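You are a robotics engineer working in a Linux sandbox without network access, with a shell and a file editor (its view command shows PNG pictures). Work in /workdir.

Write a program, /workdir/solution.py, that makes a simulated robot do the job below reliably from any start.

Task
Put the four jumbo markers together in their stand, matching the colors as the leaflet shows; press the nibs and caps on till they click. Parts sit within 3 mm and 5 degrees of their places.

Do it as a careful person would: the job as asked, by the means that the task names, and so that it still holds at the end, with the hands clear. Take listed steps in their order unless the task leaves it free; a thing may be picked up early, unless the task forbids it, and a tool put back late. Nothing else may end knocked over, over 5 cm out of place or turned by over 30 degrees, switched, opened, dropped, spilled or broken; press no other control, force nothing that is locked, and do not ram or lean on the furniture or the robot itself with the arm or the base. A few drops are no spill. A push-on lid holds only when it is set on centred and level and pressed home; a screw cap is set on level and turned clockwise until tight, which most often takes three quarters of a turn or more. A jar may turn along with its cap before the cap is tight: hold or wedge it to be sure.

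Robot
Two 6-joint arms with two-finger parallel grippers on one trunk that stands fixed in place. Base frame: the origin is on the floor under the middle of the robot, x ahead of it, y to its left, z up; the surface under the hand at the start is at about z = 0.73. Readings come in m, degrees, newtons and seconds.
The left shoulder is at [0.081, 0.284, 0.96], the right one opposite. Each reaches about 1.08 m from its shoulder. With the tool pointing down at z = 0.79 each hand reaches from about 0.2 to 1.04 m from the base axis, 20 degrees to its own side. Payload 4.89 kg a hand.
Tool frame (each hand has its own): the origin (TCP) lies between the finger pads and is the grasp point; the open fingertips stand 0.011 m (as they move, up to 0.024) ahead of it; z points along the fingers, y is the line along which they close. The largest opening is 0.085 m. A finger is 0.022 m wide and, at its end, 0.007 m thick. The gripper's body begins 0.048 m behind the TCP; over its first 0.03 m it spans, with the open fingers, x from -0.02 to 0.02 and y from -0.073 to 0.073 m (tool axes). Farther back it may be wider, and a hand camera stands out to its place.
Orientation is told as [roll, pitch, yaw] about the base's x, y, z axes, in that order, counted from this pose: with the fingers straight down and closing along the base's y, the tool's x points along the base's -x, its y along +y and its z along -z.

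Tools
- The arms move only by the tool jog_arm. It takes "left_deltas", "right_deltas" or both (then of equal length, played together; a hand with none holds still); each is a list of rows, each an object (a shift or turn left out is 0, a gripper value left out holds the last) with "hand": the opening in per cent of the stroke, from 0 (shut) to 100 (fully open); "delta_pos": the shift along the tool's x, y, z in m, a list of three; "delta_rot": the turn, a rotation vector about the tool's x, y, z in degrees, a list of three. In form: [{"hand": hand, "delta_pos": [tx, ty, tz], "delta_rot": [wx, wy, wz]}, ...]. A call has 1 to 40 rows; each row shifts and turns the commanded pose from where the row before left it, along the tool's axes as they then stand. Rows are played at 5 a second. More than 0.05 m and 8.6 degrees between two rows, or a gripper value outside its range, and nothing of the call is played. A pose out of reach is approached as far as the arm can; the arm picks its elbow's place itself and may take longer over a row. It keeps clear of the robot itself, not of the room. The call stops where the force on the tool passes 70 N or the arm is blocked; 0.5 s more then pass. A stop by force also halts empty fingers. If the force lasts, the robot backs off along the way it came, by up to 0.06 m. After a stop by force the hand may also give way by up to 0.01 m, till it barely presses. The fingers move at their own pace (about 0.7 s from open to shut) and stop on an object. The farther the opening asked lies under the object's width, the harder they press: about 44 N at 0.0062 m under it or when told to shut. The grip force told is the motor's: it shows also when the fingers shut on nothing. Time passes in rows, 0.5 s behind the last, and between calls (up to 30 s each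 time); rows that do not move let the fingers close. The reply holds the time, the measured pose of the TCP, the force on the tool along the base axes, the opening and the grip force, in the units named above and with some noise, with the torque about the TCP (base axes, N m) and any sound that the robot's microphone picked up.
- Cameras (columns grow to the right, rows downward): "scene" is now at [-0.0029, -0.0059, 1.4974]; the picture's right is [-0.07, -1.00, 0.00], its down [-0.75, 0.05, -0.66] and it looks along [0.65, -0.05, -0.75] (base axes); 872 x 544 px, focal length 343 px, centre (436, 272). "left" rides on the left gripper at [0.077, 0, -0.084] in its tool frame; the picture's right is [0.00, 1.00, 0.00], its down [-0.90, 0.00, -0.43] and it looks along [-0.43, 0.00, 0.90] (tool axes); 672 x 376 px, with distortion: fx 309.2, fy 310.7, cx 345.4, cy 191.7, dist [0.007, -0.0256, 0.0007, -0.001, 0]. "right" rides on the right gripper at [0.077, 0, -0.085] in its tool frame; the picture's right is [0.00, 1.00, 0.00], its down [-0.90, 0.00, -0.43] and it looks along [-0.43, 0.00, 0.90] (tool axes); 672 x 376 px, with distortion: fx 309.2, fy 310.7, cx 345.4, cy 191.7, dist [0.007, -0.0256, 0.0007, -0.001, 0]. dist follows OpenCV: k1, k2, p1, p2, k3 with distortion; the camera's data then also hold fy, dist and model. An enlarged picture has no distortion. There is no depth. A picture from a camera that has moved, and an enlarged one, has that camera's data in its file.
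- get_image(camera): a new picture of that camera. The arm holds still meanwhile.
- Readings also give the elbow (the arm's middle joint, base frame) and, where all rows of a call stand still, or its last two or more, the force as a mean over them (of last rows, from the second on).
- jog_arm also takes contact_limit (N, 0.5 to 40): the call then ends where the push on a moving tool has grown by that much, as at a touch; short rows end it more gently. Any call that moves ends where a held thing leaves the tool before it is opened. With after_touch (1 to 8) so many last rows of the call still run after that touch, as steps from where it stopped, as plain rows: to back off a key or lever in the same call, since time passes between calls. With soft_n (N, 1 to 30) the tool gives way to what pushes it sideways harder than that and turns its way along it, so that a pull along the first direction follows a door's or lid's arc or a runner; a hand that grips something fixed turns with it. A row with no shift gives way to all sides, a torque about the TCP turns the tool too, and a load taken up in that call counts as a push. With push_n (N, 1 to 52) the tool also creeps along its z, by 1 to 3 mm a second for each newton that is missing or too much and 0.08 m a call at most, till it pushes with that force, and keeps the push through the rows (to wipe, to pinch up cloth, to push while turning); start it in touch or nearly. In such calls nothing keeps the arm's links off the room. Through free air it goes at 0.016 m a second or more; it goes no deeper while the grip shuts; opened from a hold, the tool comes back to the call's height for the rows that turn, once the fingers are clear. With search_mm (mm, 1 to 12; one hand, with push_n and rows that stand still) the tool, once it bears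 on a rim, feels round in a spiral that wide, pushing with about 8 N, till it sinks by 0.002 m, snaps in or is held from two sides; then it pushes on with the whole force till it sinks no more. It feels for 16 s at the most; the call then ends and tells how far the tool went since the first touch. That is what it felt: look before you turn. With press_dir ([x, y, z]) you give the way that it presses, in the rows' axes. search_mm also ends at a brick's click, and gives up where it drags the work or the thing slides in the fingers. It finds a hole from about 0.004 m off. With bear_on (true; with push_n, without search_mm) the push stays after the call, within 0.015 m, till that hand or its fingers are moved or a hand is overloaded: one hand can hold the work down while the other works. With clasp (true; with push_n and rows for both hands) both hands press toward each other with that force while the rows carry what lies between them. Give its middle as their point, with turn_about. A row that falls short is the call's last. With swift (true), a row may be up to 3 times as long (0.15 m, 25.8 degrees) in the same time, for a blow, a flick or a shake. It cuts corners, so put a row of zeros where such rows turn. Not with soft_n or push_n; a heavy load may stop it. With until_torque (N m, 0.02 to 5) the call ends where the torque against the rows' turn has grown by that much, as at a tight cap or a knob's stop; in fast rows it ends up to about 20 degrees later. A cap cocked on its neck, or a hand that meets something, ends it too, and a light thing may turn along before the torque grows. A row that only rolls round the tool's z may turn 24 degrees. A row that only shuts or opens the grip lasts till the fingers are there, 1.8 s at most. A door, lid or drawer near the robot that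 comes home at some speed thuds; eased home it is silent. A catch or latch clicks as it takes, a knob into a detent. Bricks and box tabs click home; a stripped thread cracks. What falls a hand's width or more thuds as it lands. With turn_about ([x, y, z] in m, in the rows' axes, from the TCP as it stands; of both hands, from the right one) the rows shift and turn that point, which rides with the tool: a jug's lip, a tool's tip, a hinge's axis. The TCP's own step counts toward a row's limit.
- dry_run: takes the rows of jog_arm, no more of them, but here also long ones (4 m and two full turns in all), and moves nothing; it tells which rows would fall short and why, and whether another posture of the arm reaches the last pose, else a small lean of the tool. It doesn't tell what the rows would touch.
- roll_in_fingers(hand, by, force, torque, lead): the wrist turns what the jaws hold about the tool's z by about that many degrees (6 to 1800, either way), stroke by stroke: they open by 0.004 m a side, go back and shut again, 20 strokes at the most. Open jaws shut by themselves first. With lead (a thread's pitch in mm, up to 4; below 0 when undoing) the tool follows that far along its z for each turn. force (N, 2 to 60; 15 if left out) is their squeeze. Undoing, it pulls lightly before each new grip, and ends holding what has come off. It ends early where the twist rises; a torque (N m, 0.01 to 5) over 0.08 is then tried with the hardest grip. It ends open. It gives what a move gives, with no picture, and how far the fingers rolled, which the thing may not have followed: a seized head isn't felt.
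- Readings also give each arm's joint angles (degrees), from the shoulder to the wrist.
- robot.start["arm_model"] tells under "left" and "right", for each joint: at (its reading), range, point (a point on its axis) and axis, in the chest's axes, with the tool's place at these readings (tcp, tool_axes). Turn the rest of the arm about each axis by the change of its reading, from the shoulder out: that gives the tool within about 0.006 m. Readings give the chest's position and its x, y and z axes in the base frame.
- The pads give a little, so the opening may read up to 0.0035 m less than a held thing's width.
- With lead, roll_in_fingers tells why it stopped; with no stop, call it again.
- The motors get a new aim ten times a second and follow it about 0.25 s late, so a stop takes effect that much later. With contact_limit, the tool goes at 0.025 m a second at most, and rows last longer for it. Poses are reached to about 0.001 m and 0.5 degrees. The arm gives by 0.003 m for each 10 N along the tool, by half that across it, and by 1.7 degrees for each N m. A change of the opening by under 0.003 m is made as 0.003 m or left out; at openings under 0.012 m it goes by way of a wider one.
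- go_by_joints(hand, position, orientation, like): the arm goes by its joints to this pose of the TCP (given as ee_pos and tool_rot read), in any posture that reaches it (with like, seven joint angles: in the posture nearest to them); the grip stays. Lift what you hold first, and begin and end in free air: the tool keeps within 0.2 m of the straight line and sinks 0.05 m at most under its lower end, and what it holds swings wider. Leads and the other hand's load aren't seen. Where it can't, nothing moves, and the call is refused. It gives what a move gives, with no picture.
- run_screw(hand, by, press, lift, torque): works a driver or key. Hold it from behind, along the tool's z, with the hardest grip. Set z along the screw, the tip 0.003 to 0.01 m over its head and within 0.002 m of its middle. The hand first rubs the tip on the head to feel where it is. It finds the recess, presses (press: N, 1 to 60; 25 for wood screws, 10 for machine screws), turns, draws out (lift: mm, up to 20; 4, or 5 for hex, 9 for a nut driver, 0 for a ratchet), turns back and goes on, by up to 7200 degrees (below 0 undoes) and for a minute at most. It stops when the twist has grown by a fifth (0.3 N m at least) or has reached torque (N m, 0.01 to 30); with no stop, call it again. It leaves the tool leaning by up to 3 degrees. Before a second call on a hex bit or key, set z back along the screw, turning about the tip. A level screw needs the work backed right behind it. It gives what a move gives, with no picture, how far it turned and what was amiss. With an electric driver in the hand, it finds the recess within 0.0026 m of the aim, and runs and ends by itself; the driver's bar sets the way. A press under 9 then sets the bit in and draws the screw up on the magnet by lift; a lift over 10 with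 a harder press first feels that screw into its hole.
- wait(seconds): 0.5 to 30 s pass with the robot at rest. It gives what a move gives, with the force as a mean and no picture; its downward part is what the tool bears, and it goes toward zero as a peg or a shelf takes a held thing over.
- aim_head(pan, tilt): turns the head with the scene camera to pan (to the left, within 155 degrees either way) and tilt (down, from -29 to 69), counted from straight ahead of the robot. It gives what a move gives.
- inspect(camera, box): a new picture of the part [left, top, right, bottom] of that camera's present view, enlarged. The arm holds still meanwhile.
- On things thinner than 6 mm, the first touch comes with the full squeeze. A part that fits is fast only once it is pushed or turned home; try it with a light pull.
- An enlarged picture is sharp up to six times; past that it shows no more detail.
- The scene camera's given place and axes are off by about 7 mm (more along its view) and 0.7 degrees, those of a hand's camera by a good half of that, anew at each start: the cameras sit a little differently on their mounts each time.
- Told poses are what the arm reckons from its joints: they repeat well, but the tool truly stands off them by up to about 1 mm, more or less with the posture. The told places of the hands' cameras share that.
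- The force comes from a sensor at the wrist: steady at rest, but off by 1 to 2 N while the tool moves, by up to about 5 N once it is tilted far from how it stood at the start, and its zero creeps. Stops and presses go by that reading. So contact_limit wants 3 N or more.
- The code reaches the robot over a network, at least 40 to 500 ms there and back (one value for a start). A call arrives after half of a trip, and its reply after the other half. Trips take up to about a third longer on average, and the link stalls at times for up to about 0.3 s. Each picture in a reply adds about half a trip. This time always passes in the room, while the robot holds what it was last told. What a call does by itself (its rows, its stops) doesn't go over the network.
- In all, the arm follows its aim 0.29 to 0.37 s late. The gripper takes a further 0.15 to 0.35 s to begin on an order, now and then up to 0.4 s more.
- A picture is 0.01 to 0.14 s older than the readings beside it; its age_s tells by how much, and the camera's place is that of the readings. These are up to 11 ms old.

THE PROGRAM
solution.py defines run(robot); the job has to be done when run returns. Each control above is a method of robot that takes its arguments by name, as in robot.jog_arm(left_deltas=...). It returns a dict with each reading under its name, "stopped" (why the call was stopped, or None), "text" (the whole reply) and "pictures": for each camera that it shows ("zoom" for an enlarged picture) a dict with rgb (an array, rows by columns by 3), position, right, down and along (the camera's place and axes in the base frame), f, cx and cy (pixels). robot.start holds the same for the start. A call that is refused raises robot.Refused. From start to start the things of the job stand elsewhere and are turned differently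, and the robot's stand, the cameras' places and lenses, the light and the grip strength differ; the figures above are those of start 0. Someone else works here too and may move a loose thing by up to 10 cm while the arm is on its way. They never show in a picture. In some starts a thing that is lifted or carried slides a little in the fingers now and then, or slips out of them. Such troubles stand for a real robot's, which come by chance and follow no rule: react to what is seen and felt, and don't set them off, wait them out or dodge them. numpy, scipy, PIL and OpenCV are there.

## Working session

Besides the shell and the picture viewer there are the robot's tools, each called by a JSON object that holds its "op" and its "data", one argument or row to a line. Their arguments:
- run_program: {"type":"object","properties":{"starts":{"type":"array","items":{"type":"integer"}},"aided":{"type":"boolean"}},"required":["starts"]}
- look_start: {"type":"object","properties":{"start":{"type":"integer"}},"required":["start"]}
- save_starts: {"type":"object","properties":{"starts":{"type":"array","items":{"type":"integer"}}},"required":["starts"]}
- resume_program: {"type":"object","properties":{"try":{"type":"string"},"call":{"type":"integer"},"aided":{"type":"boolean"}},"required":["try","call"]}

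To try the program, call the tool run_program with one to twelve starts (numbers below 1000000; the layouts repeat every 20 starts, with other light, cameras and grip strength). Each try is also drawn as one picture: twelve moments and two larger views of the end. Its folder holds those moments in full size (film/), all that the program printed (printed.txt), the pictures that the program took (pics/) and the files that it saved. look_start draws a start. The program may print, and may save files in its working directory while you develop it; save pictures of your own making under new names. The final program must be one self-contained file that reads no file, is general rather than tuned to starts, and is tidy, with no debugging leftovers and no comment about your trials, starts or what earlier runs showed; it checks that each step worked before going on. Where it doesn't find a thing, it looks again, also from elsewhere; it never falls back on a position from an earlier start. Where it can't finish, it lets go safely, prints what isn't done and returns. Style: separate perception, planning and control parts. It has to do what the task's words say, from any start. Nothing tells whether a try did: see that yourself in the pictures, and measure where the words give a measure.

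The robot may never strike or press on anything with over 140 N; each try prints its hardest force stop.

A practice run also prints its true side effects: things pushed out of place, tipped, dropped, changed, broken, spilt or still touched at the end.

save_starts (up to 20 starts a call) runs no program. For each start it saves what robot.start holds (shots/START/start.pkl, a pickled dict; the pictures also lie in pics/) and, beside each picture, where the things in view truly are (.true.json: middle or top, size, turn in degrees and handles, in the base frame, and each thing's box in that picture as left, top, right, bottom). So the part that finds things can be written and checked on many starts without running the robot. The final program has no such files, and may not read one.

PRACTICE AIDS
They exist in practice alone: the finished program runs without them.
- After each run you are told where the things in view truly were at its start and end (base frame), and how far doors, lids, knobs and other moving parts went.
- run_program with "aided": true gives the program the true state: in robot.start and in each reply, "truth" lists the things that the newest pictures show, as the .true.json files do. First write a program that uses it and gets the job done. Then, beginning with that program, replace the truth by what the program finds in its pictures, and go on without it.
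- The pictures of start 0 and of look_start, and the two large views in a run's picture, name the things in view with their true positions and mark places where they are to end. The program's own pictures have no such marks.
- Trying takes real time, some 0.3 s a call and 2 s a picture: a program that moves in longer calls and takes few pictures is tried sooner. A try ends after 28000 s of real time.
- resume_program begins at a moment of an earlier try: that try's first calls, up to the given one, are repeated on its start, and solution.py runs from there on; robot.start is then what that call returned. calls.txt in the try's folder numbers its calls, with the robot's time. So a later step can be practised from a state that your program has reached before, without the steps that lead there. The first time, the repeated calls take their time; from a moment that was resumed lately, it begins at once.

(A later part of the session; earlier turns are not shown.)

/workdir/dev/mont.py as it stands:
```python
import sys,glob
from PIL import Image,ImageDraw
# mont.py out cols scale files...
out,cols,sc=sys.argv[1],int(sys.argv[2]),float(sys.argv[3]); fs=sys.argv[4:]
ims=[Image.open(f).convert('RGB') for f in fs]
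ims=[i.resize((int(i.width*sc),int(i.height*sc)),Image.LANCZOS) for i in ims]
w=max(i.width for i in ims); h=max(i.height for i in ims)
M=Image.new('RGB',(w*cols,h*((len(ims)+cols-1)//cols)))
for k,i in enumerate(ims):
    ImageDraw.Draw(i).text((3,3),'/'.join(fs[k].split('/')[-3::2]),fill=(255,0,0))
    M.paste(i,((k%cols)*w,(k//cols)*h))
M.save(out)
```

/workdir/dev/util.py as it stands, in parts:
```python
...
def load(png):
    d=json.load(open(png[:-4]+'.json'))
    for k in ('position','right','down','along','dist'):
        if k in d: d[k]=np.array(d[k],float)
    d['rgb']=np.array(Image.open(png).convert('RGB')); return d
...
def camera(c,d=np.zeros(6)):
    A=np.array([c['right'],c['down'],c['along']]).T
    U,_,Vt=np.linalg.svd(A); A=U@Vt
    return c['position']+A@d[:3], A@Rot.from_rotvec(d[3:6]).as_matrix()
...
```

View /tmp/m.png

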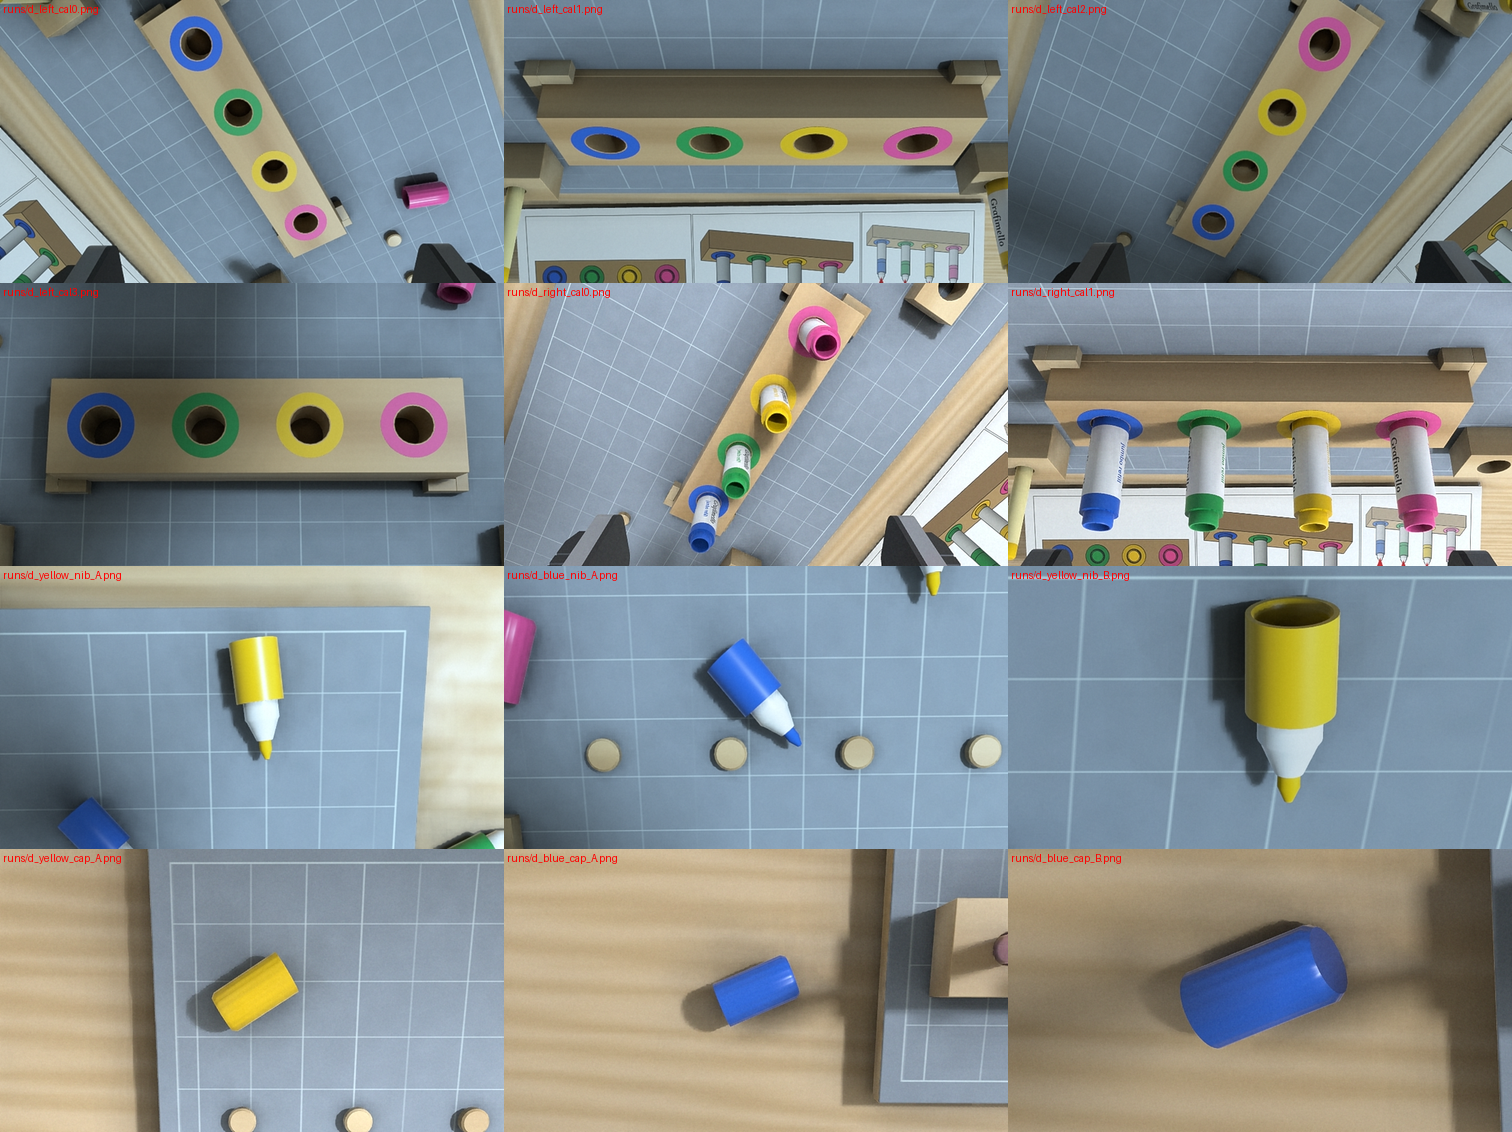

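View /tmp/m2.png

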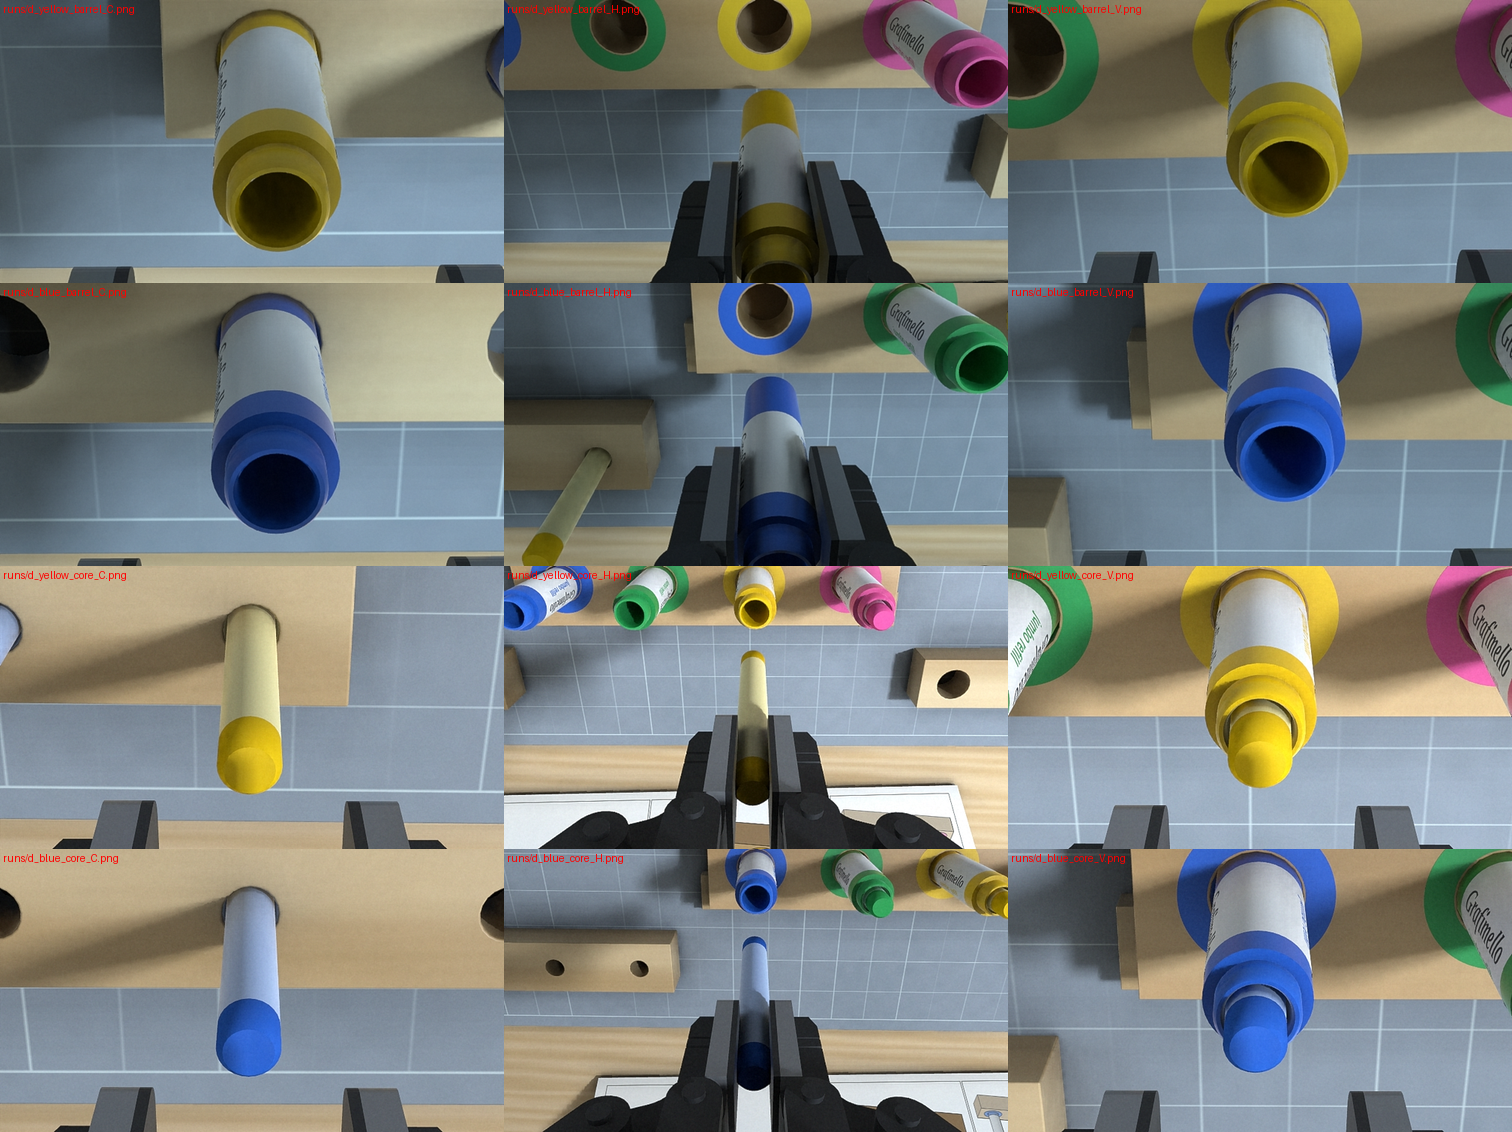

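```bash
cd /workdir && head -c 1200 runs/009_start101/calls.txt; echo; python - <<'E'
import pickle,json
s=pickle.load(open('shots/0/start.pkl','rb'))
print([k for k in s]); print(json.dumps(s['arm_model']['right'])); 
for c in s['pictures']: print(c,{k:(v if k!='rgb' else v.shape) for k,v in s['pictures'][c].items()})
for i in range(20):
    s=pickle.load(open(f'shots/{i}/start.pkl','rb')); c=s['pictures']['scene']
    print(i,round(c['f']),c.get('dist'),c['rgb'].shape,s['head pan, tilt'],s['left_ee_pos'],s['left_tool_rot'],s['right_ee_pos'],s['right_tool_rot'],round(s['pictures']['left']['f']),s['pictures']['left']['rgb'].shape)
E
```

```text
1 2.1 s jog_arm
2 4.3 s jog_arm
3 4.5 s get_image
4 4.8 s inspect
5 5.3 s inspect
6 5.7 s dry_run
7 5.8 s dry_run
8 9.7 s jog_arm
9 9.8 s inspect
10 13.4 s jog_arm
11 13.5 s inspect
12 16.2 s jog_arm
13 16.3 s inspect
14 19.1 s jog_arm
15 19.2 s inspect
16 21.6 s jog_arm
17 23.1 s jog_arm
18 23.2 s inspect
19 24.9 s jog_arm
20 25.0 s inspect
21 27.7 s jog_arm
22 29.0 s jog_arm
23 29.1 s inspect
24 30.9 s jog_arm
25 31.0 s inspect
26 32.6 s jog_arm
27 33.7 s jog_arm
28 33.8 s inspect
29 35.5 s jog_arm
30 36.8 s jog_arm
31 38.3 s jog_arm
32 40.0 s jog_arm
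33 41.0 s jog_arm
34 41.3 s inspect
35 42.4 s jog_arm
36 44.9 s jog_arm
37 46.3 s jog_arm
38 47.4 s jog_arm
39 48.7 s jog_arm
40 49.8 s jog_arm
41 49.9 s inspect
42 51.5 s jog_arm
43 52.8 s jog_arm
44 54.2 s jog_arm
45 55.8 s jog_arm
46 56.9 s jog_arm
47 57.0 s inspect
48 58.0 s jog_arm
49 60.4 s jog_arm
50 61.7 s jog_arm
51 62.8 s jog_arm
52 62.9 s inspect
53 65.2 s jog_arm
54 66.2 s jog_arm
55 66.3 s inspect
56 68.0 s jog_arm
57 69.5 s jog_arm
58 71.0 s jog_arm
59 73.5 s jog_arm
60 74.6 s jog_arm
61 74.7 s inspect
62 75.7 s jog_arm
63 78.3 s jog_arm
64 79.6 s jog_arm
65 80.7 s jog_arm
66 83.4 s jog_arm
67 85.3 s jog_arm
68 85.4 s 
['stopped', 'text', 't', 'left_ee_pos', 'left_tool_rot', 'left_ft_force', 'left_torque', 'left_width', 'left_grasp_force', 'left_joint angles', 'left_elbow', 'right_ee_pos', 'right_tool_rot', 'right_ft_force', 'right_torque', 'right_width', 'right_grasp_force', 'right_joint angles', 'right_elbow', 'chest position', 'chest axes', 'head pan, tilt', 'pictures', 'arm_model']
{"at": [6.66, 17.75, 0.0, 79.7, 97.45, 90.05, 6.62], "range": [[-170.0, 170.0], [-95.0, 112.0], [0.0, 0.0], [2.0, 164.0], [-66.0, 273.0], [-170.0, 170.0], [-175.0, 175.0]], "point": [[0.06, -0.42, 0.0], [0.044, -0.2829, 0.0], [0.044, -0.2829, 0.0], [0.1879, -0.398, 0.4048], [0.5739, -0.353, 0.354], [0.5592, -0.2268, 0.354], [0.6586, -0.2153, 0.254]], "axis": [[0.0, 0.0, 1.0], [-0.116, 0.9933, 0.0], [0.0, 0.0, 0.0], [-0.116, 0.9933, 0.0], [0.116, -0.9933, 0.0], [-0.9933, -0.116, 0.0], [0.0001, -0.0009, -1.0]], "slides": [false, false, false, false, false, false, false], "tcp": [0.6586, -0.2154, 0.1119], "tool_axes": [[-1.0, -0.0007, -0.0001], [-0.0007, 1.0, -0.0009], [0.0001, -0.0009, -1.0]]}
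scene {'position': array([-0.0029, -0.0059,  1.4974]), 'right': array([-0.0709, -0.9975,  0.    ]), 'down': array([-0.7525,  0.0535, -0.6564]), 'along': array([ 0.6547, -0.0465, -0.7544]), 'f': 343.1, 'cx': 436.0, 'cy': 272.0, 'age_s': 0.038, 'rgb': (544, 872, 3)}
right {'position': array([ 0.5817, -0.2173,  1.1557]), 'right': array([-1.8e-03,  1.0e+00,  3.0e-04]), 'down': array([0.9023, 0.0015, 0.431 ]), 'along': array([ 0.431 ,  0.0011, -0.9023]), 'f': 309.2, 'cx': 345.4, 'cy': 191.7, 'fy': 310.7, 'dist': array([ 0.007 , -0.0256,  0.0007, -0.001 ,  0.    ]), 'model': 'radial', 'age_s': 0.022, 'rgb': (376, 672, 3)}
left {'position': array([0.5839, 0.3747, 1.0837]), 'right': array([-1.2e-03,  1.0e+00,  9.0e-04]), 'down': array([9.023e-01, 8.000e-04, 4.311e-01]), 'along': array([ 0.4311,  0.0013, -0.9023]), 'f': 309.2, 'cx': 345.4, 'cy': 191.7, 'fy': 310.7, 'dist': array([ 0.007 , -0.0256,  0.0007, -0.001 ,  0.    ]), 'model': 'radial', 'age_s': 0.018, 'rgb': (376, 672, 3)}
0 343 None (544, 872, 3) [-4.1, 49.0] [0.6612, 0.3759, 0.9988] [0.0, 0.0, 0.0] [0.6585, -0.2153, 1.0718] [-0.1, 0.0, 0.0] 309 (376, 672, 3)
1 443 None (544, 872, 3) [-12.2, 54.0] [0.5568, 0.0656, 1.0623] [0.0, 0.0, 0.0] [0.4941, -0.3933, 1.09] [-0.1, 0.0, 0.1] 309 (376, 672, 3)
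2 426 None (544, 872, 3) [-3.4, 55.7] [0.4987, 0.2555, 1.1] [0.0, 0.0, -0.1] [0.7048, -0.214, 0.996] [0.0, 0.0, 0.0] 309 (376, 672, 3)
3 419 None (544, 872, 3) [2.9, 55.4] [0.6683, 0.3466, 1.0179] [-0.1, 0.0, 0.0] [0.5334, -0.1734, 1.0887] [0.0, -0.1, 0.0] 309 (376, 672, 3)
4 362 None (544, 872, 3) [-11.9, 50.5] [0.6766, 0.2684, 1.0325] [0.0, 0.0, 0.0] [0.6071, -0.2365, 1.0043] [0.0, -0.1, 0.1] 309 (376, 672, 3)
5 413 None (544, 872, 3) [-7.5, 55.7] [0.5783, 0.1817, 1.0267] [0.0, 0.1, 0.0] [0.6294, -0.3333, 1.0132] [0.0, -0.1, -0.1] 309 (376, 672, 3)
6 326 None (544, 872, 3) [-14.4, 50.3] [0.5403, 0.1494, 1.006] [0.0, 0.0, 0.1] [0.5723, -0.3515, 1.0062] [0.0, 0.0, 0.0] 309 (376, 672, 3)
7 442 None (544, 872, 3) [8.7, 51.1] [0.6759, 0.403, 1.0124] [0.0, 0.0, 0.0] [0.5495, -0.1112, 1.0772] [0.0, 0.0, 0.0] 309 (376, 672, 3)
8 390 None (544, 872, 3) [-13.1, 54.0] [0.6555, 0.1887, 1.0468] [0.0, 0.0, 0.0] [0.6585, -0.41, 1.0455] [-0.1, -0.1, 0.0] 309 (376, 672, 3)
9 382 None (544, 872, 3) [0.0, 48.4] [0.5321, 0.1756, 1.0935] [0.0, 0.1, -0.1] [0.6494, -0.2684, 1.0232] [0.0, 0.0, 0.0] 309 (376, 672, 3)
10 434 None (544, 872, 3) [-6.2, 55.0] [0.6897, 0.2617, 1.026] [0.0, -0.1, 0.0] [0.6594, -0.3533, 1.0394] [-0.2, -0.1, 0.1] 309 (376, 672, 3)
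11 414 None (544, 872, 3) [-1.1, 56.2] [0.6154, 0.172, 1.0207] [0.0, 0.0, 0.0] [0.6643, -0.239, 1.0296] [-0.1, 0.0, 0.0] 309 (376, 672, 3)
12 369 None (544, 872, 3) [-9.4, 57.5] [0.5273, 0.1914, 1.016] [-0.1, 0.0, 0.1] [0.5724, -0.1855, 1.0282] [0.0, 0.0, 0.0] 309 (376, 672, 3)
13 445 None (544, 872, 3) [-6.1, 50.0] [0.6535, 0.377, 0.9946] [0.0, 0.0, 0.0] [0.5966, -0.1986, 1.0807] [0.0, 0.0, 0.0] 309 (376, 672, 3)
14 360 None (544, 872, 3) [-7.9, 49.4] [0.55, 0.1069, 1.094] [0.0, 0.0, 0.0] [0.5755, -0.3572, 1.0334] [0.0, 0.0, 0.1] 309 (376, 672, 3)
15 419 None (544, 872, 3) [-2.7, 52.3] [0.5204, 0.2082, 1.0593] [0.0, 0.0, 0.0] [0.6613, -0.4301, 1.0234] [0.0, 0.0, 0.0] 309 (376, 672, 3)
16 336 None (544, 872, 3) [4.6, 53.3] [0.6042, 0.2226, 1.0036] [0.0, -0.2, 0.0] [0.5832, -0.3003, 1.101] [0.0, 0.0, 0.1] 309 (376, 672, 3)
17 344 None (544, 872, 3) [5.3, 51.8] [0.5498, 0.2561, 1.0884] [0.0, 0.0, 0.0] [0.5339, -0.1705, 1.0265] [0.0, 0.0, 0.0] 309 (376, 672, 3)
18 394 None (544, 872, 3) [0.1, 52.7] [0.6043, 0.2198, 1.0608] [0.0, 0.0, 0.0] [0.5322, -0.1761, 1.0061] [0.0, 0.0, 0.0] 309 (376, 672, 3)
19 325 None (544, 872, 3) [5.6, 58.8] [0.4999, 0.2539, 1.0964] [0.0, 0.0, 0.0] [0.5184, -0.2128, 1.075] [0.0, 0.0, 0.0] 309 (376, 672, 3)
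```

```bash
cd /workdir && d=runs/006_start2/pics; e=runs/007_start2/pics; python dev/mont.py /tmp/m.png 3 0.75 $d/{157,163,167,171}_zoom.png $e/{241,243,249,250,252,254,259,266}_zoom.png 2>&1 | tail -1; ls $d | grep png | tail -22 | tr '\n' ' '; ls $e | grep png | tail -32 | tr '\n' ' '
```

```text
FileNotFoundError: [Errno 2] No such file or directory: 'runs/007_start2/pics/250_zoom.png'
163_zoom.png 164_zoom.png 167_zoom.png 171_zoom.png 174_zoom.png 175_left.png 180_zoom.png 185_zoom.png 191_zoom.png 192_zoom.png 195_zoom.png 199_zoom.png 202_zoom.png 203_left.png 208_zoom.png 212_zoom.png 219_zoom.png 220_zoom.png 222_zoom.png 226_zoom.png 230_zoom.png 231_left.png 235_scene.png 236_left.png 237_right.png 238_scene.png 241_zoom.png 243_zoom.png 244_zoom.png 249_zoom.png 251_zoom.png 254_zoom.png 259_zoom.png 266_zoom.png 267_zoom.png 272_zoom.png 274_right.png 280_right.png 282_zoom.png 284_zoom.png 288_zoom.png 293_zoom.png 299_zoom.png 300_zoom.png 305_zoom.png 306_right.png 312_right.png 316_zoom.png 320_zoom.png 323_right.png 
```

View /tmp/m.png

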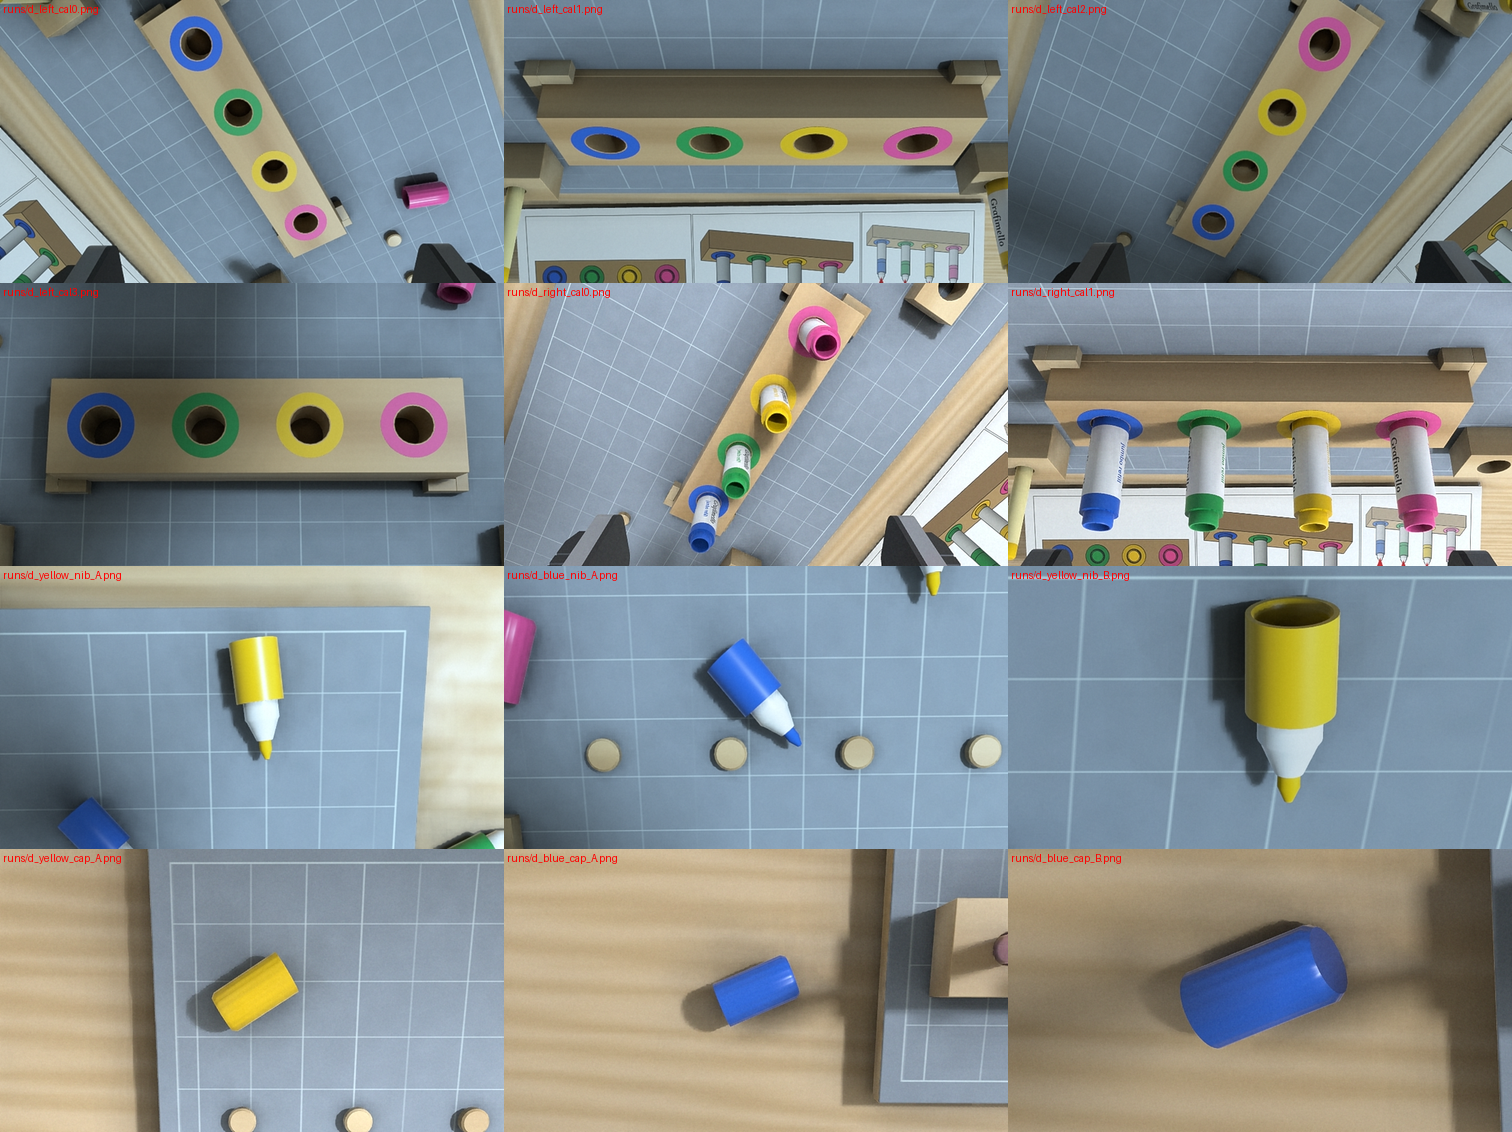

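```bash
cd /workdir && d=runs/006_start2/pics; e=runs/007_start2/pics; python dev/mont.py /tmp/m.png 3 0.7 $d/{157,163,167,171}_zoom.png $e/{243,249,251,254,266}_zoom.png
```

```text
(no output)
```

View /tmp/m.png

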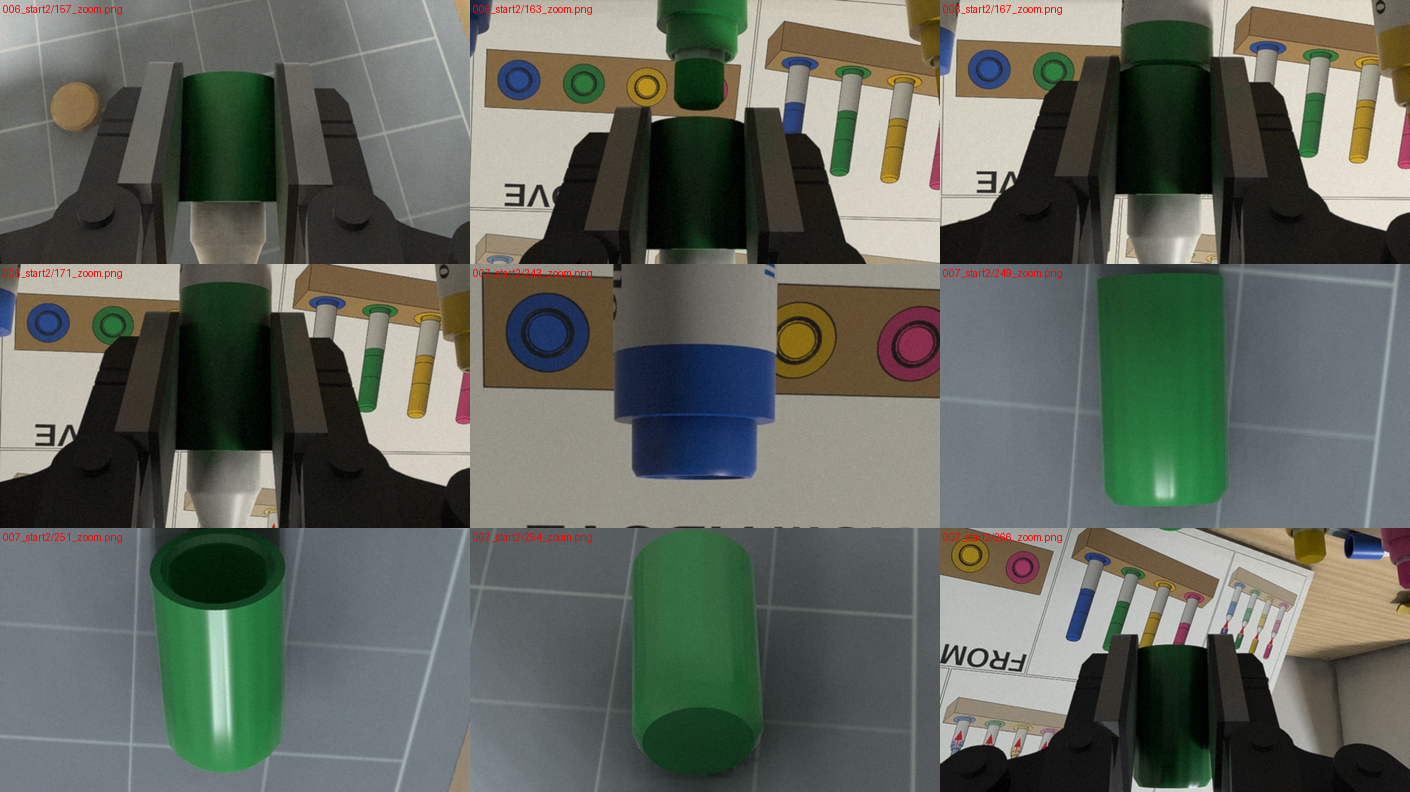

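```bash
mkdir -p /workdir/src && cd /workdir && cat > src/a_head.py <<'E'
"""Put four jumbo markers together in their stand: barrels, ink cores, nibs, caps.

The file has five parts: the kit's dimensions, perception, planning, control and the job.
Lengths are in metres and angles in degrees, in the robot's base frame unless said otherwise.
"""
import itertools
from dataclasses import dataclass

import cv2
import numpy as np
from scipy import ndimage
from scipy.optimize import least_squares
from scipy.spatial.transform import Rotation

# ======================================================================================
# The kit, and a little geometry
# ======================================================================================

MM = 0.001
UP = np.array([0.0, 0.0, 1.0])
HANDS = {"left": 1, "right": -1}
COLOURS = ("pink", "yellow", "green", "blue")
STEPS = ("barrel", "core", "nib", "cap")  # the leaflet's order


@dataclass
class Kind:
    """A kind of part: a solid of revolution, and how it goes into its marker."""
    pieces: list  # convex pieces from foot to head: (is coloured, [(height, radius), ...] in mm)
    grip: float  # height over the foot at which it is held
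    seat: float  # height of its foot over the stand's top when it is in place
    mouth: float  # the same, when it rests on the rim that it has to pass
    clicks: bool

    @property
    def length(self):
        return self.pieces[-1][1][-1][0] * MM

    @property
    def radius(self):
        return max(r for _, circles in self.pieces for _, r in circles) * MM


KINDS = {
    "barrel": Kind([(True, [(0, 9), (1, 10), (28, 10)]), (False, [(28, 10), (69, 10)]),
                    (True, [(69, 10), (78, 10)]), (True, [(78, 7.5), (85, 7.5)])],
                   grip=0.070, seat=-0.025, mouth=0.0, clicks=False),
    "core": Kind([(True, [(0, 4), (1.5, 5.25), (8, 5.25)]), (False, [(8, 5.25), (80, 5.25)]),
                  (True, [(80, 5.25), (86.5, 5.25), (88, 4)])],
                 grip=0.080, seat=-0.017, mouth=0.060, clicks=False),
    "nib": Kind([(True, [(0, 10), (22, 10)]), (False, [(22, 7.5), (30, 7.5), (40, 3.6)]),
                 (True, [(40, 2.6), (44, 2.6), (48, 1)])],
                grip=0.011, seat=0.053, mouth=0.060, clicks=True),
    "cap": Kind([(True, [(0, 10), (32, 10), (34, 8.5)])],
                grip=0.018, seat=0.075, mouth=0.083, clicks=True),
}
RING_RADIUS, HOLE_RADIUS, PITCH = 0.018, 0.0105, 0.056
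RING = [(True, [(0, RING_RADIUS / MM)])]

# The board that carries the stand, measured from the middle of the stand's top.
TABLE_LEVEL, MAT_LEVEL, RACK_LEVEL = -0.047, -0.030, -0.006
MAT = (-0.185, 0.135, -0.370, 0.370, MAT_LEVEL)  # x from, x to, y from, y to, top
STAND = (-0.032, 0.032, -0.119, 0.119, 0.0)
RACKS = [(0.052, 0.088, 0.140, 0.350, RACK_LEVEL), (0.052, 0.088, -0.350, -0.140, RACK_LEVEL)]
ROW = [side * (0.161 + k * PITCH) for side in (1, -1) for k in range(4)]
RACK_X, PEG_X, PEG_RADIUS, PEG_HEIGHT = 0.070, -0.060, 0.007, 0.005
TABLE_HINT = 0.73  # about where the table is, until the hands' cameras have measured it


def unit(v):
    return v / np.linalg.norm(v, axis=-1, keepdims=True)


def turn(axis, degrees):
    return Rotation.from_euler(axis, degrees, degrees=True).as_matrix()


def heading(degrees):
    return turn("z", degrees)[:, 0]


def azimuth(v):
    return np.degrees(np.arctan2(v[1], v[0]))


def wrap(degrees):
    return (degrees + 180.0) % 360.0 - 180.0


def angle_between(a, b):
    return np.degrees(np.arccos(np.clip(unit(a) @ unit(b), -1, 1)))


def basis(axis):
    """Columns x, y, z with z along the axis and y level."""
    side = np.cross(UP, axis)
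    y = unit(side) if np.linalg.norm(side) > 1e-3 else unit(np.cross(axis, [1.0, 0, 0]))
    return np.column_stack([np.cross(y, axis), y, axis])


@dataclass
class Frame:
    """An origin and three axes (the columns of a matrix)."""
    origin: np.ndarray
    axes: np.ndarray

    def to_world(self, points):
        return self.origin + np.asarray(points) @ self.axes.T

    def to_local(self, points):
        return (np.asarray(points) - self.origin) @ self.axes

    def shifted(self, shift):
        return Frame(self.origin + shift, self.axes)

    def then(self, other):
        return Frame(self.to_world(other.origin), self.axes @ other.axes)

    def inverse(self):
        return Frame(-self.origin @ self.axes, self.axes.T)


@dataclass
class Pose:
    """Where a solid of revolution is: the middle of its foot, and the way to its head."""
    foot: np.ndarray
    axis: np.ndarray

    def at(self, height):
        return self.foot + height * self.axis

    def flipped(self, length):
        return Pose(self.at(length), -self.axis)

    def moved_by(self, frame):
        return Pose(frame.to_world(self.foot), frame.axes @ self.axis)


def marker_pieces(steps_done):
    """What shows of a marker after so many steps, with heights counted from the stand's top."""
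    if steps_done == 0:
        return RING
    pieces, floor = [], np.inf
    for kind in [KINDS[name] for name in STEPS[:steps_done]][::-1]:
        lowest = 1.0 if kind is KINDS["barrel"] else max(kind.seat, -np.inf if kind.clicks else kind.mouth) / MM
        pieces = clip_pieces(kind.pieces, kind.seat / MM, lowest, floor) + pieces
        floor = min(floor, lowest)
    return pieces


def clip_pieces(pieces, lift, low, high):
    """The pieces, lifted and cut to the heights between low and high (all in mm)."""
    kept = []
    for coloured, circles in pieces:
        heights, radii = (np.array(circles, float) + (lift, 0)).T
        if min(heights[-1], high) - max(heights[0], low) > 0.5:
            cut = np.unique(np.clip(heights, low, high))
            kept.append((coloured, list(zip(cut, np.interp(cut, heights, radii)))))
    return kept

E
cat > src/b_see.py <<'E'

# ======================================================================================
# Perception
# ======================================================================================

PLAIN, COLOURED, UNKNOWN = 0, 1, 2
CIRCLE = np.array([(np.cos(a), np.sin(a), 0) for a in np.linspace(0, 2 * np.pi, 36, endpoint=False)])


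def camera_frame(picture):
    u, _, vt = np.linalg.svd(np.column_stack([picture[k] for k in ("right", "down", "along")]))
    return Frame(np.array(picture["position"], float), u @ vt)


class View:
    """An undistorted picture with its camera; `error` is where that sits off its told place."""

    def __init__(self, picture, error=None):
        self.picture = picture
        self.rgb = cv2.GaussianBlur(picture["rgb"].astype(np.float32), (0, 0), 0.8)
        self.camera = camera_frame(picture) if error is None else camera_frame(picture).then(error)
        self.f = picture["f"]
        self.centre = np.array([picture["cx"], picture["cy"]]) - 0.5
        self.size = np.array(self.rgb.shape[1::-1])
        self.tints = {}

    def project(self, points):
        local = self.camera.to_local(points)
        return self.centre + self.f * local[..., :2] / np.maximum(local[..., 2:], 0.005)

    def shows(self, points, border=0):
        pixels = self.project(points)
        return np.all((pixels >= border) & (pixels <= self.size - 1 - border), axis=-1)

    def on_level(self, pixels, z):
        """Where the rays through these pixels meet the level z."""
        flat = (np.asarray(pixels, float) - self.centre) / self.f
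        rays = np.concatenate([flat, np.ones_like(flat[..., :1])], axis=-1) @ self.camera.axes.T
        return self.camera.origin + rays * (z - self.camera.origin[2]) / np.minimum(rays[..., 2:], -0.01)

    def scale(self, point):
        """Pixels to the metre at this point."""
        return self.f / max(self.camera.to_local(point)[2], 0.02)

    def tint(self, colour):
        """How clearly each pixel has the colour, from 0 to 1, whatever its brightness."""
        if colour not in self.tints:
            r, g, b = cv2.split(self.rgb)
            lead = {"pink": np.minimum(r - g, 2 * (b - g)), "yellow": g - b - np.abs(r - g),
                    "green": g - np.maximum(r, b), "blue": b - np.maximum(r, g)}[colour]
            self.tints[colour] = np.clip((lead / (self.rgb.max(axis=2) + 10) - 0.1) / 0.35, 0, 1)
        return self.tints[colour]

    def darkness(self):
        return np.clip((45 - self.rgb.max(axis=2)) / 25, 0, 1)


def sample(image, pixels):
    grid = np.asarray(pixels, np.float32).reshape(len(pixels), -1, 2)
    values = cv2.remap(image, grid, None, cv2.INTER_LINEAR, borderMode=cv2.BORDER_REPLICATE)
    return values.reshape(np.shape(pixels)[:-1] + image.shape[2:])


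def silhouettes(view, pieces, pose):
    """Each piece's outline as (is coloured, pixels, points), the farthest piece first."""
    axes, eye = basis(pose.axis), (view.camera.origin - pose.foot) @ pose.axis / MM
    outlines = []
    for coloured, circles in sorted(pieces, key=lambda p: -max(p[1][0][0] - eye, eye - p[1][-1][0])):
        points = pose.foot + np.concatenate([CIRCLE * r + UP * h for h, r in circles]) * MM @ axes.T
        pixels = view.project(points)
        hull = cv2.convexHull(pixels.astype(np.float32), returnPoints=False)[:, 0]
        outlines.append((coloured, pixels[hull], points[hull]))
    return outlines


def paint(canvas, pixels, value):
    cv2.fillConvexPoly(canvas, np.round(np.clip(pixels, -5000, 5000) * 16).astype(np.int32), value, shift=4)


def colour_edges(view, pieces, pose, backdrop=None):
    """Points where the model's colour ends, with the picture's normals that lead out of it."""
    labels = np.zeros(view.rgb.shape[:2], np.uint8) if backdrop is None else backdrop.copy()
    spacing = max(2.0, 0.8 * MM * view.scale(pose.foot))
    points, normals = [], []
    for coloured, pixels, corners in silhouettes(view, pieces, pose):
        paint(labels, pixels, COLOURED if coloured else PLAIN)
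        sides = np.roll(pixels, -1, axis=0) - pixels
        run = np.concatenate([[0], np.cumsum(np.linalg.norm(sides, axis=1) + 1e-9)])
        place = np.interp(np.arange(0, run[-1], max(spacing, run[-1] / 400)), run, np.arange(len(run)))
        side, share = place.astype(int), (place % 1)[:, None]
        points.append(corners[side] * (1 - share) + np.roll(corners, -1, axis=0)[side] * share)
        normals.append(unit(sides[side][:, ::-1] * (1, -1) + 1e-12))
    points, normals = np.concatenate(points), np.concatenate(normals)
    shown = view.shows(points, border=4)
    points, normals = points[shown], normals[shown]
    pixels = view.project(points)
    inner, outer = (labels[tuple(np.round(pixels + k * normals).astype(int).T[::-1])] for k in (-1.8, 1.8))
    edge = inner + outer == COLOURED
    return points[edge], (normals * np.where(inner == COLOURED, 1, -1)[:, None])[edge]


def seek_edges(view, tint, points, normals, reach):
    """How far along each normal the colour really ends (pixels), and whether it clearly does."""
    scale = view.scale(points.mean(axis=0))
    width, span = int(np.clip(0.8 * MM * scale, 2, 5)), int(max(3, reach * scale))
    steps = np.arange(-span - width, span + width + 1)
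    pixels = view.project(points)
    line = sample(tint, pixels[:, None] + steps[:, None] * normals[:, None])
    kernel = np.concatenate([np.ones(width), [0], -np.ones(width)]) / width
    drop = ndimage.correlate1d(line, kernel, axis=1)[:, width:-width]
    steps = steps[width:-width]
    best = np.argmax(drop * (1 - 0.4 * (steps / span) ** 2), axis=1)
    fine = steps[best][:, None] + np.arange(-2.5, 2.6, 0.5)
    colours = sample(view.rgb, pixels[:, None] + fine[..., None] * normals[:, None])
    change = np.square(np.diff(colours, axis=1)).sum(axis=2) ** 2 + 1e-6
    offsets = ((fine[:, 1:] - 0.25) * change).sum(axis=1) / change.sum(axis=1)
    return offsets, drop[np.arange(len(best)), best] > 0.2


@dataclass
class Prior:
    """What is known of a pose beforehand: the spread of a point on its axis, and of its lean."""
    pose: Pose
    spread: tuple  # mm, along the three axes
    lean: tuple  # degrees, toward the three axes
    height: float = 0.0
    axes: np.ndarray = None

    def equations(self, pose):
        """Weighted rows and misfits for a step (shift in mm, turn about the prior's point in degrees)."""
        axes = np.eye(3) if self.axes is None else self.axes
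        rows = np.zeros((6, 6))
        rows[:3, :3] = axes.T
        rows[3:, 3:] = np.cross(pose.axis, axes.T)
        misfit = np.concatenate([(self.pose.at(self.height) - pose.at(self.height)) @ axes / MM,
                                 np.degrees((self.pose.axis - pose.axis) @ axes)])
        weights = 1 / np.array(self.spread + self.lean, float)
        return rows * weights[:, None], misfit * weights


def fit(views, colour, pieces, prior, reach=4 * MM, backdrop=None, shaded=False):
    """Fit a model to the edges of its colour; gives the pose and the share of edges confirmed."""
    pose, share = prior.pose, 0.0
    tints = [np.maximum(v.tint(colour), v.darkness()) if shaded else v.tint(colour) for v in views]
    for span in np.repeat(np.geomspace(reach, 0.8 * MM, 4), 2):
        pivot = pose.at(prior.height)
        rows, misfits, slack, expected = [], [], [], 0
        for view, tint in zip(views, tints):
            points, normals = colour_edges(view, pieces, pose, backdrop)
            expected += len(points)
            if len(points) < 6:
                continue
            offsets, clear = seek_edges(view, tint, points, normals, span)
            local = view.camera.to_local(points)
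            slope = np.column_stack([normals, -(normals * local[:, :2]).sum(axis=1) / local[:, 2]])
            slope = slope @ view.camera.axes.T
            pixel = local[:, 2] / view.f / MM
            swing = np.radians(np.cross((points - pivot) / MM, slope))
            rows.append(np.column_stack([slope, swing, pixel])[clear])
            misfits.append((offsets * pixel)[clear])
            slack.append(np.maximum(0.5, 1.2 * pixel)[clear])
        if sum(map(len, rows)) < 6:
            return pose, 0.0
        rows, misfits, slack = np.concatenate(rows), np.concatenate(misfits), np.concatenate(slack)
        step = robust_step(rows, misfits, np.maximum(slack, span / MM / 3) / 2, *prior.equations(pose))
        axis = Rotation.from_rotvec(step[3:6], degrees=True).apply(pose.axis)
        pose = Pose(pivot + step[:3] * MM - prior.height * axis, axis)
        share = np.sum(np.abs(misfits - rows @ step) < slack) / expected
    return pose, share


def robust_step(rows, misfits, spread, prior_rows, prior_misfits):
    """Least squares that ignores strays; the last unknown is a blur that widens every outline."""
    known = np.zeros((7, 7))
    known[:6, :6] = prior_rows.T @ prior_rows + 1e-3 * np.eye(6)
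    known[6, 6] = 1 / 0.3 ** 2
    pull = np.append(prior_rows.T @ prior_misfits, 0)
    step = np.zeros(7)
    for _ in range(4):
        weights = 1 / (spread ** 2 + (misfits - rows @ step) ** 2)
        step = np.linalg.solve(known + rows.T * weights @ rows, pull + rows.T * weights @ misfits)
    return step


def level_grid(low, high, z, cell):
    x, y = np.meshgrid(*(np.arange(a, b, cell) for a, b in zip(low, high)), indexing="ij")
    return np.dstack([x, y, np.full_like(x, z)])


def find_rings(view, z, around=(0.6, 0.0), reach=0.5):
    """The middles of the stand's four rings by colour, or None."""
    cell = 2 * MM
    grid = level_grid(np.subtract(around, reach), np.add(around, reach), z, cell)
    radius = np.hypot(*np.mgrid[-13:14, -13:14]) * cell
    ring = (radius > HOLE_RADIUS + MM) & (radius < RING_RADIUS - MM)
    halo = (radius > RING_RADIUS + 2 * MM) & (radius < RING_RADIUS + 7 * MM)
    kernel = (ring / ring.sum() - halo / halo.sum()).astype(np.float32)
    pixels, shown, peaks = view.project(grid), view.shows(grid), []
    for colour in COLOURS:
        score = cv2.filter2D(sample(view.tint(colour), pixels) * shown, -1, kernel)
        tops = (score == cv2.dilate(score, np.ones((11, 11)))) & (score > 0.2)
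        peaks.append(sorted(zip(score[tops], grid[tops]), key=lambda peak: -peak[0])[:4])
    for four in sorted(itertools.product(*peaks), key=lambda four: -sum(score for score, _ in four)):
        rings = dict(zip(COLOURS, (point for _, point in four)))
        stand, slots = stand_from_rings(rings)
        if all(np.linalg.norm(stand.to_world([0, slots[c], 0]) - rings[c]) < 6 * MM for c in COLOURS):
            return rings
    return None


def stand_from_rings(rings):
    """The stand's frame (y along the row, to the left) and each colour's place along it."""
    order = sorted(COLOURS, key=lambda colour: rings[colour][1])
    stand = Frame(np.mean(list(rings.values()), axis=0), turn("z", azimuth(rings[order[3]] - rings[order[0]]) - 90))
    return stand, {colour: (k - 1.5) * PITCH for k, colour in enumerate(order)}


def ring_outlines(view, stand):
    """The pixels on the outer edge of each ring in this view, by colour."""
    outlines = {}
    for colour, middle in (find_rings(view, stand.origin[2], stand.origin[:2], 0.16) or {}).items():
        pose, share = fit([view], colour, RING, Prior(Pose(middle, UP), (5, 5, 10), (1, 1, 1)))
        if share > 0.6:
            points, normals = colour_edges(view, RING, pose)
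            offsets, clear = seek_edges(view, view.tint(colour), points, normals, MM)
            outlines[colour] = (view.project(points) + offsets[:, None] * normals)[clear]
    return outlines


def calibrate(sightings, stand, slots):
    """A hand camera's error and the stand's frame, from (view, ring outlines) seen from several sides."""
    def unpack(x):
        error = Frame(x[:3] * MM, Rotation.from_rotvec(x[3:6], degrees=True).as_matrix())
        return error, Frame(stand.origin + x[6:9] * MM, turn("z", x[9]) @ stand.axes)

    def misfits(x):
        error, guess = unpack(x)
        parts = [x[:3] / 3, x[3:6] / 0.4]
        for view, outlines in sightings:
            view.camera = camera_frame(view.picture).then(error)
            for colour, pixels in outlines.items():
                spokes = view.on_level(pixels, guess.origin[2]) - guess.to_world([0, slots[colour], 0])
                parts.append((np.linalg.norm(spokes, axis=1) - RING_RADIUS) / MM - x[10])
        return np.concatenate(parts)

    rough = least_squares(misfits, np.zeros(11))
    result = least_squares(misfits, rough.x, loss="soft_l1", f_scale=0.4)
    return *unpack(result.x), np.median(np.abs(result.fun)) * MM

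E
cat > dev/load.py <<'E'
import sys,json,glob,types,numpy as np,cv2,time
from PIL import Image
src=''.join(open(f).read() for f in sorted(glob.glob('/workdir/src/*.py')))
open('/tmp/sol.py','w').write(src); sys.path.insert(0,'/tmp'); sys.dont_write_bytecode=True
import sol
from sol import *
def pic(png,meta=None):
    d=dict(meta or json.load(open(png[:-4]+'.json')))
    for k in ('position','right','down','along'): d[k]=np.array(d[k],float)
    d['rgb']=np.array(Image.open(png).convert('RGB')); return d
class Run:
    def __init__(s,d): s.d=d; s.m=json.load(open(d+'/meta.json'))
    def pic(s,t): return pic(f'{s.d}/d_{t}.png',s.m[t]['cam'])
    def truth(s,t,name):
        for x in s.m[t]['truth']:
            if x['name']==name: return x
    def tool(s,t,h): return Frame(np.array(s.m[t][h+'_ee_pos']),turn('xyz',s.m[t][h+'_tool_rot'])@np.diag([-1.,1,-1]))
RUNS=['runs/009_start101']+[f'runs/010_start{k}' for k in (103,107,112,114)]
def draw(im,view,pieces,pose,backdrop=None,col=(255,255,255)):
    p,n=colour_edges(view,pieces,pose,backdrop)
    for u in view.project(p): cv2.circle(im,tuple(np.round(u*16).astype(int)),8,col,-1,cv2.LINE_AA,4)
    return im
def montage(ims,cols,sc=0.7,out='/tmp/m.png'):
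    ims=[cv2.resize(i,None,fx=sc,fy=sc,interpolation=cv2.INTER_AREA) for i in ims]
    h=max(i.shape[0] for i in ims); w=max(i.shape[1] for i in ims)
    M=np.zeros((h*((len(ims)+cols-1)//cols),w*cols,3),np.uint8)
    for k,i in enumerate(ims): M[k//cols*h:k//cols*h+i.shape[0],k%cols*w:k%cols*w+i.shape[1]]=i
    Image.fromarray(M).save(out)
np.set_printoptions(precision=2,suppress=True,linewidth=170)
E
cat > dev/t1.py <<'E'
from load import *
import pickle
for i in range(20):
    s=pickle.load(open(f'shots/{i}/start.pkl','rb')); T=json.load(open(f'shots/{i}/pics/000_scene.true.json')); T=T['things'] if isinstance(T,dict) else T
    t0=time.time(); r=find_rings(View(s['pictures']['scene']),0.777)
    yb=[x for x in T if x['name']=='yellow jumbo barrel']
    if r is None: print(i,None); continue
    st,sl=stand_from_rings(r); print(i,(st.origin-np.array(yb[0]['centre'])+[0.07,0.161,0.012])*1000 if yb else st.origin,round(azimuth(st.axes[:,0]),1),round(time.time()-t0,2),end=' | ')
print()
E={}
for d in RUNS:
    R=Run(d); st,sl=stand_from_rings(find_rings(View(R.pic('scene')),0.777))
    for h in HANDS:
        t0=time.time(); S=[]
        for k in range(4):
            v=View(R.pic(f'{h}_cal{k}')); S.append((v,ring_outlines(v,st)))
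        if sum(len(o) for v,o in S)<8: print(d,h,[len(o) for v,o in S]); continue
        e,s2,res=calibrate(S,st,sl); E[d,h]=(e,s2,sl)
        print(d,h,[len(o) for v,o in S],e.origin*1000,Rotation.from_matrix(e.axes).as_rotvec(degrees=True),s2.origin*1000,round(azimuth(s2.axes[:,0]),2),round(res*1000,2),round(time.time()-t0,1))
pickle.dump(E,open('/tmp/E.pkl','wb'))
E
PYTHONPATH=dev python dev/t1.py
```

```text
Traceback (most recent call last):
  File "/workdir/dev/t1.py", line 1, in <module>
    from load import *
  File "/workdir/dev/load.py", line 1, in <module>
    import sys,json,glob,types,numpy as np,cv2,time
ModuleNotFoundError: No module named 'cv2'
```

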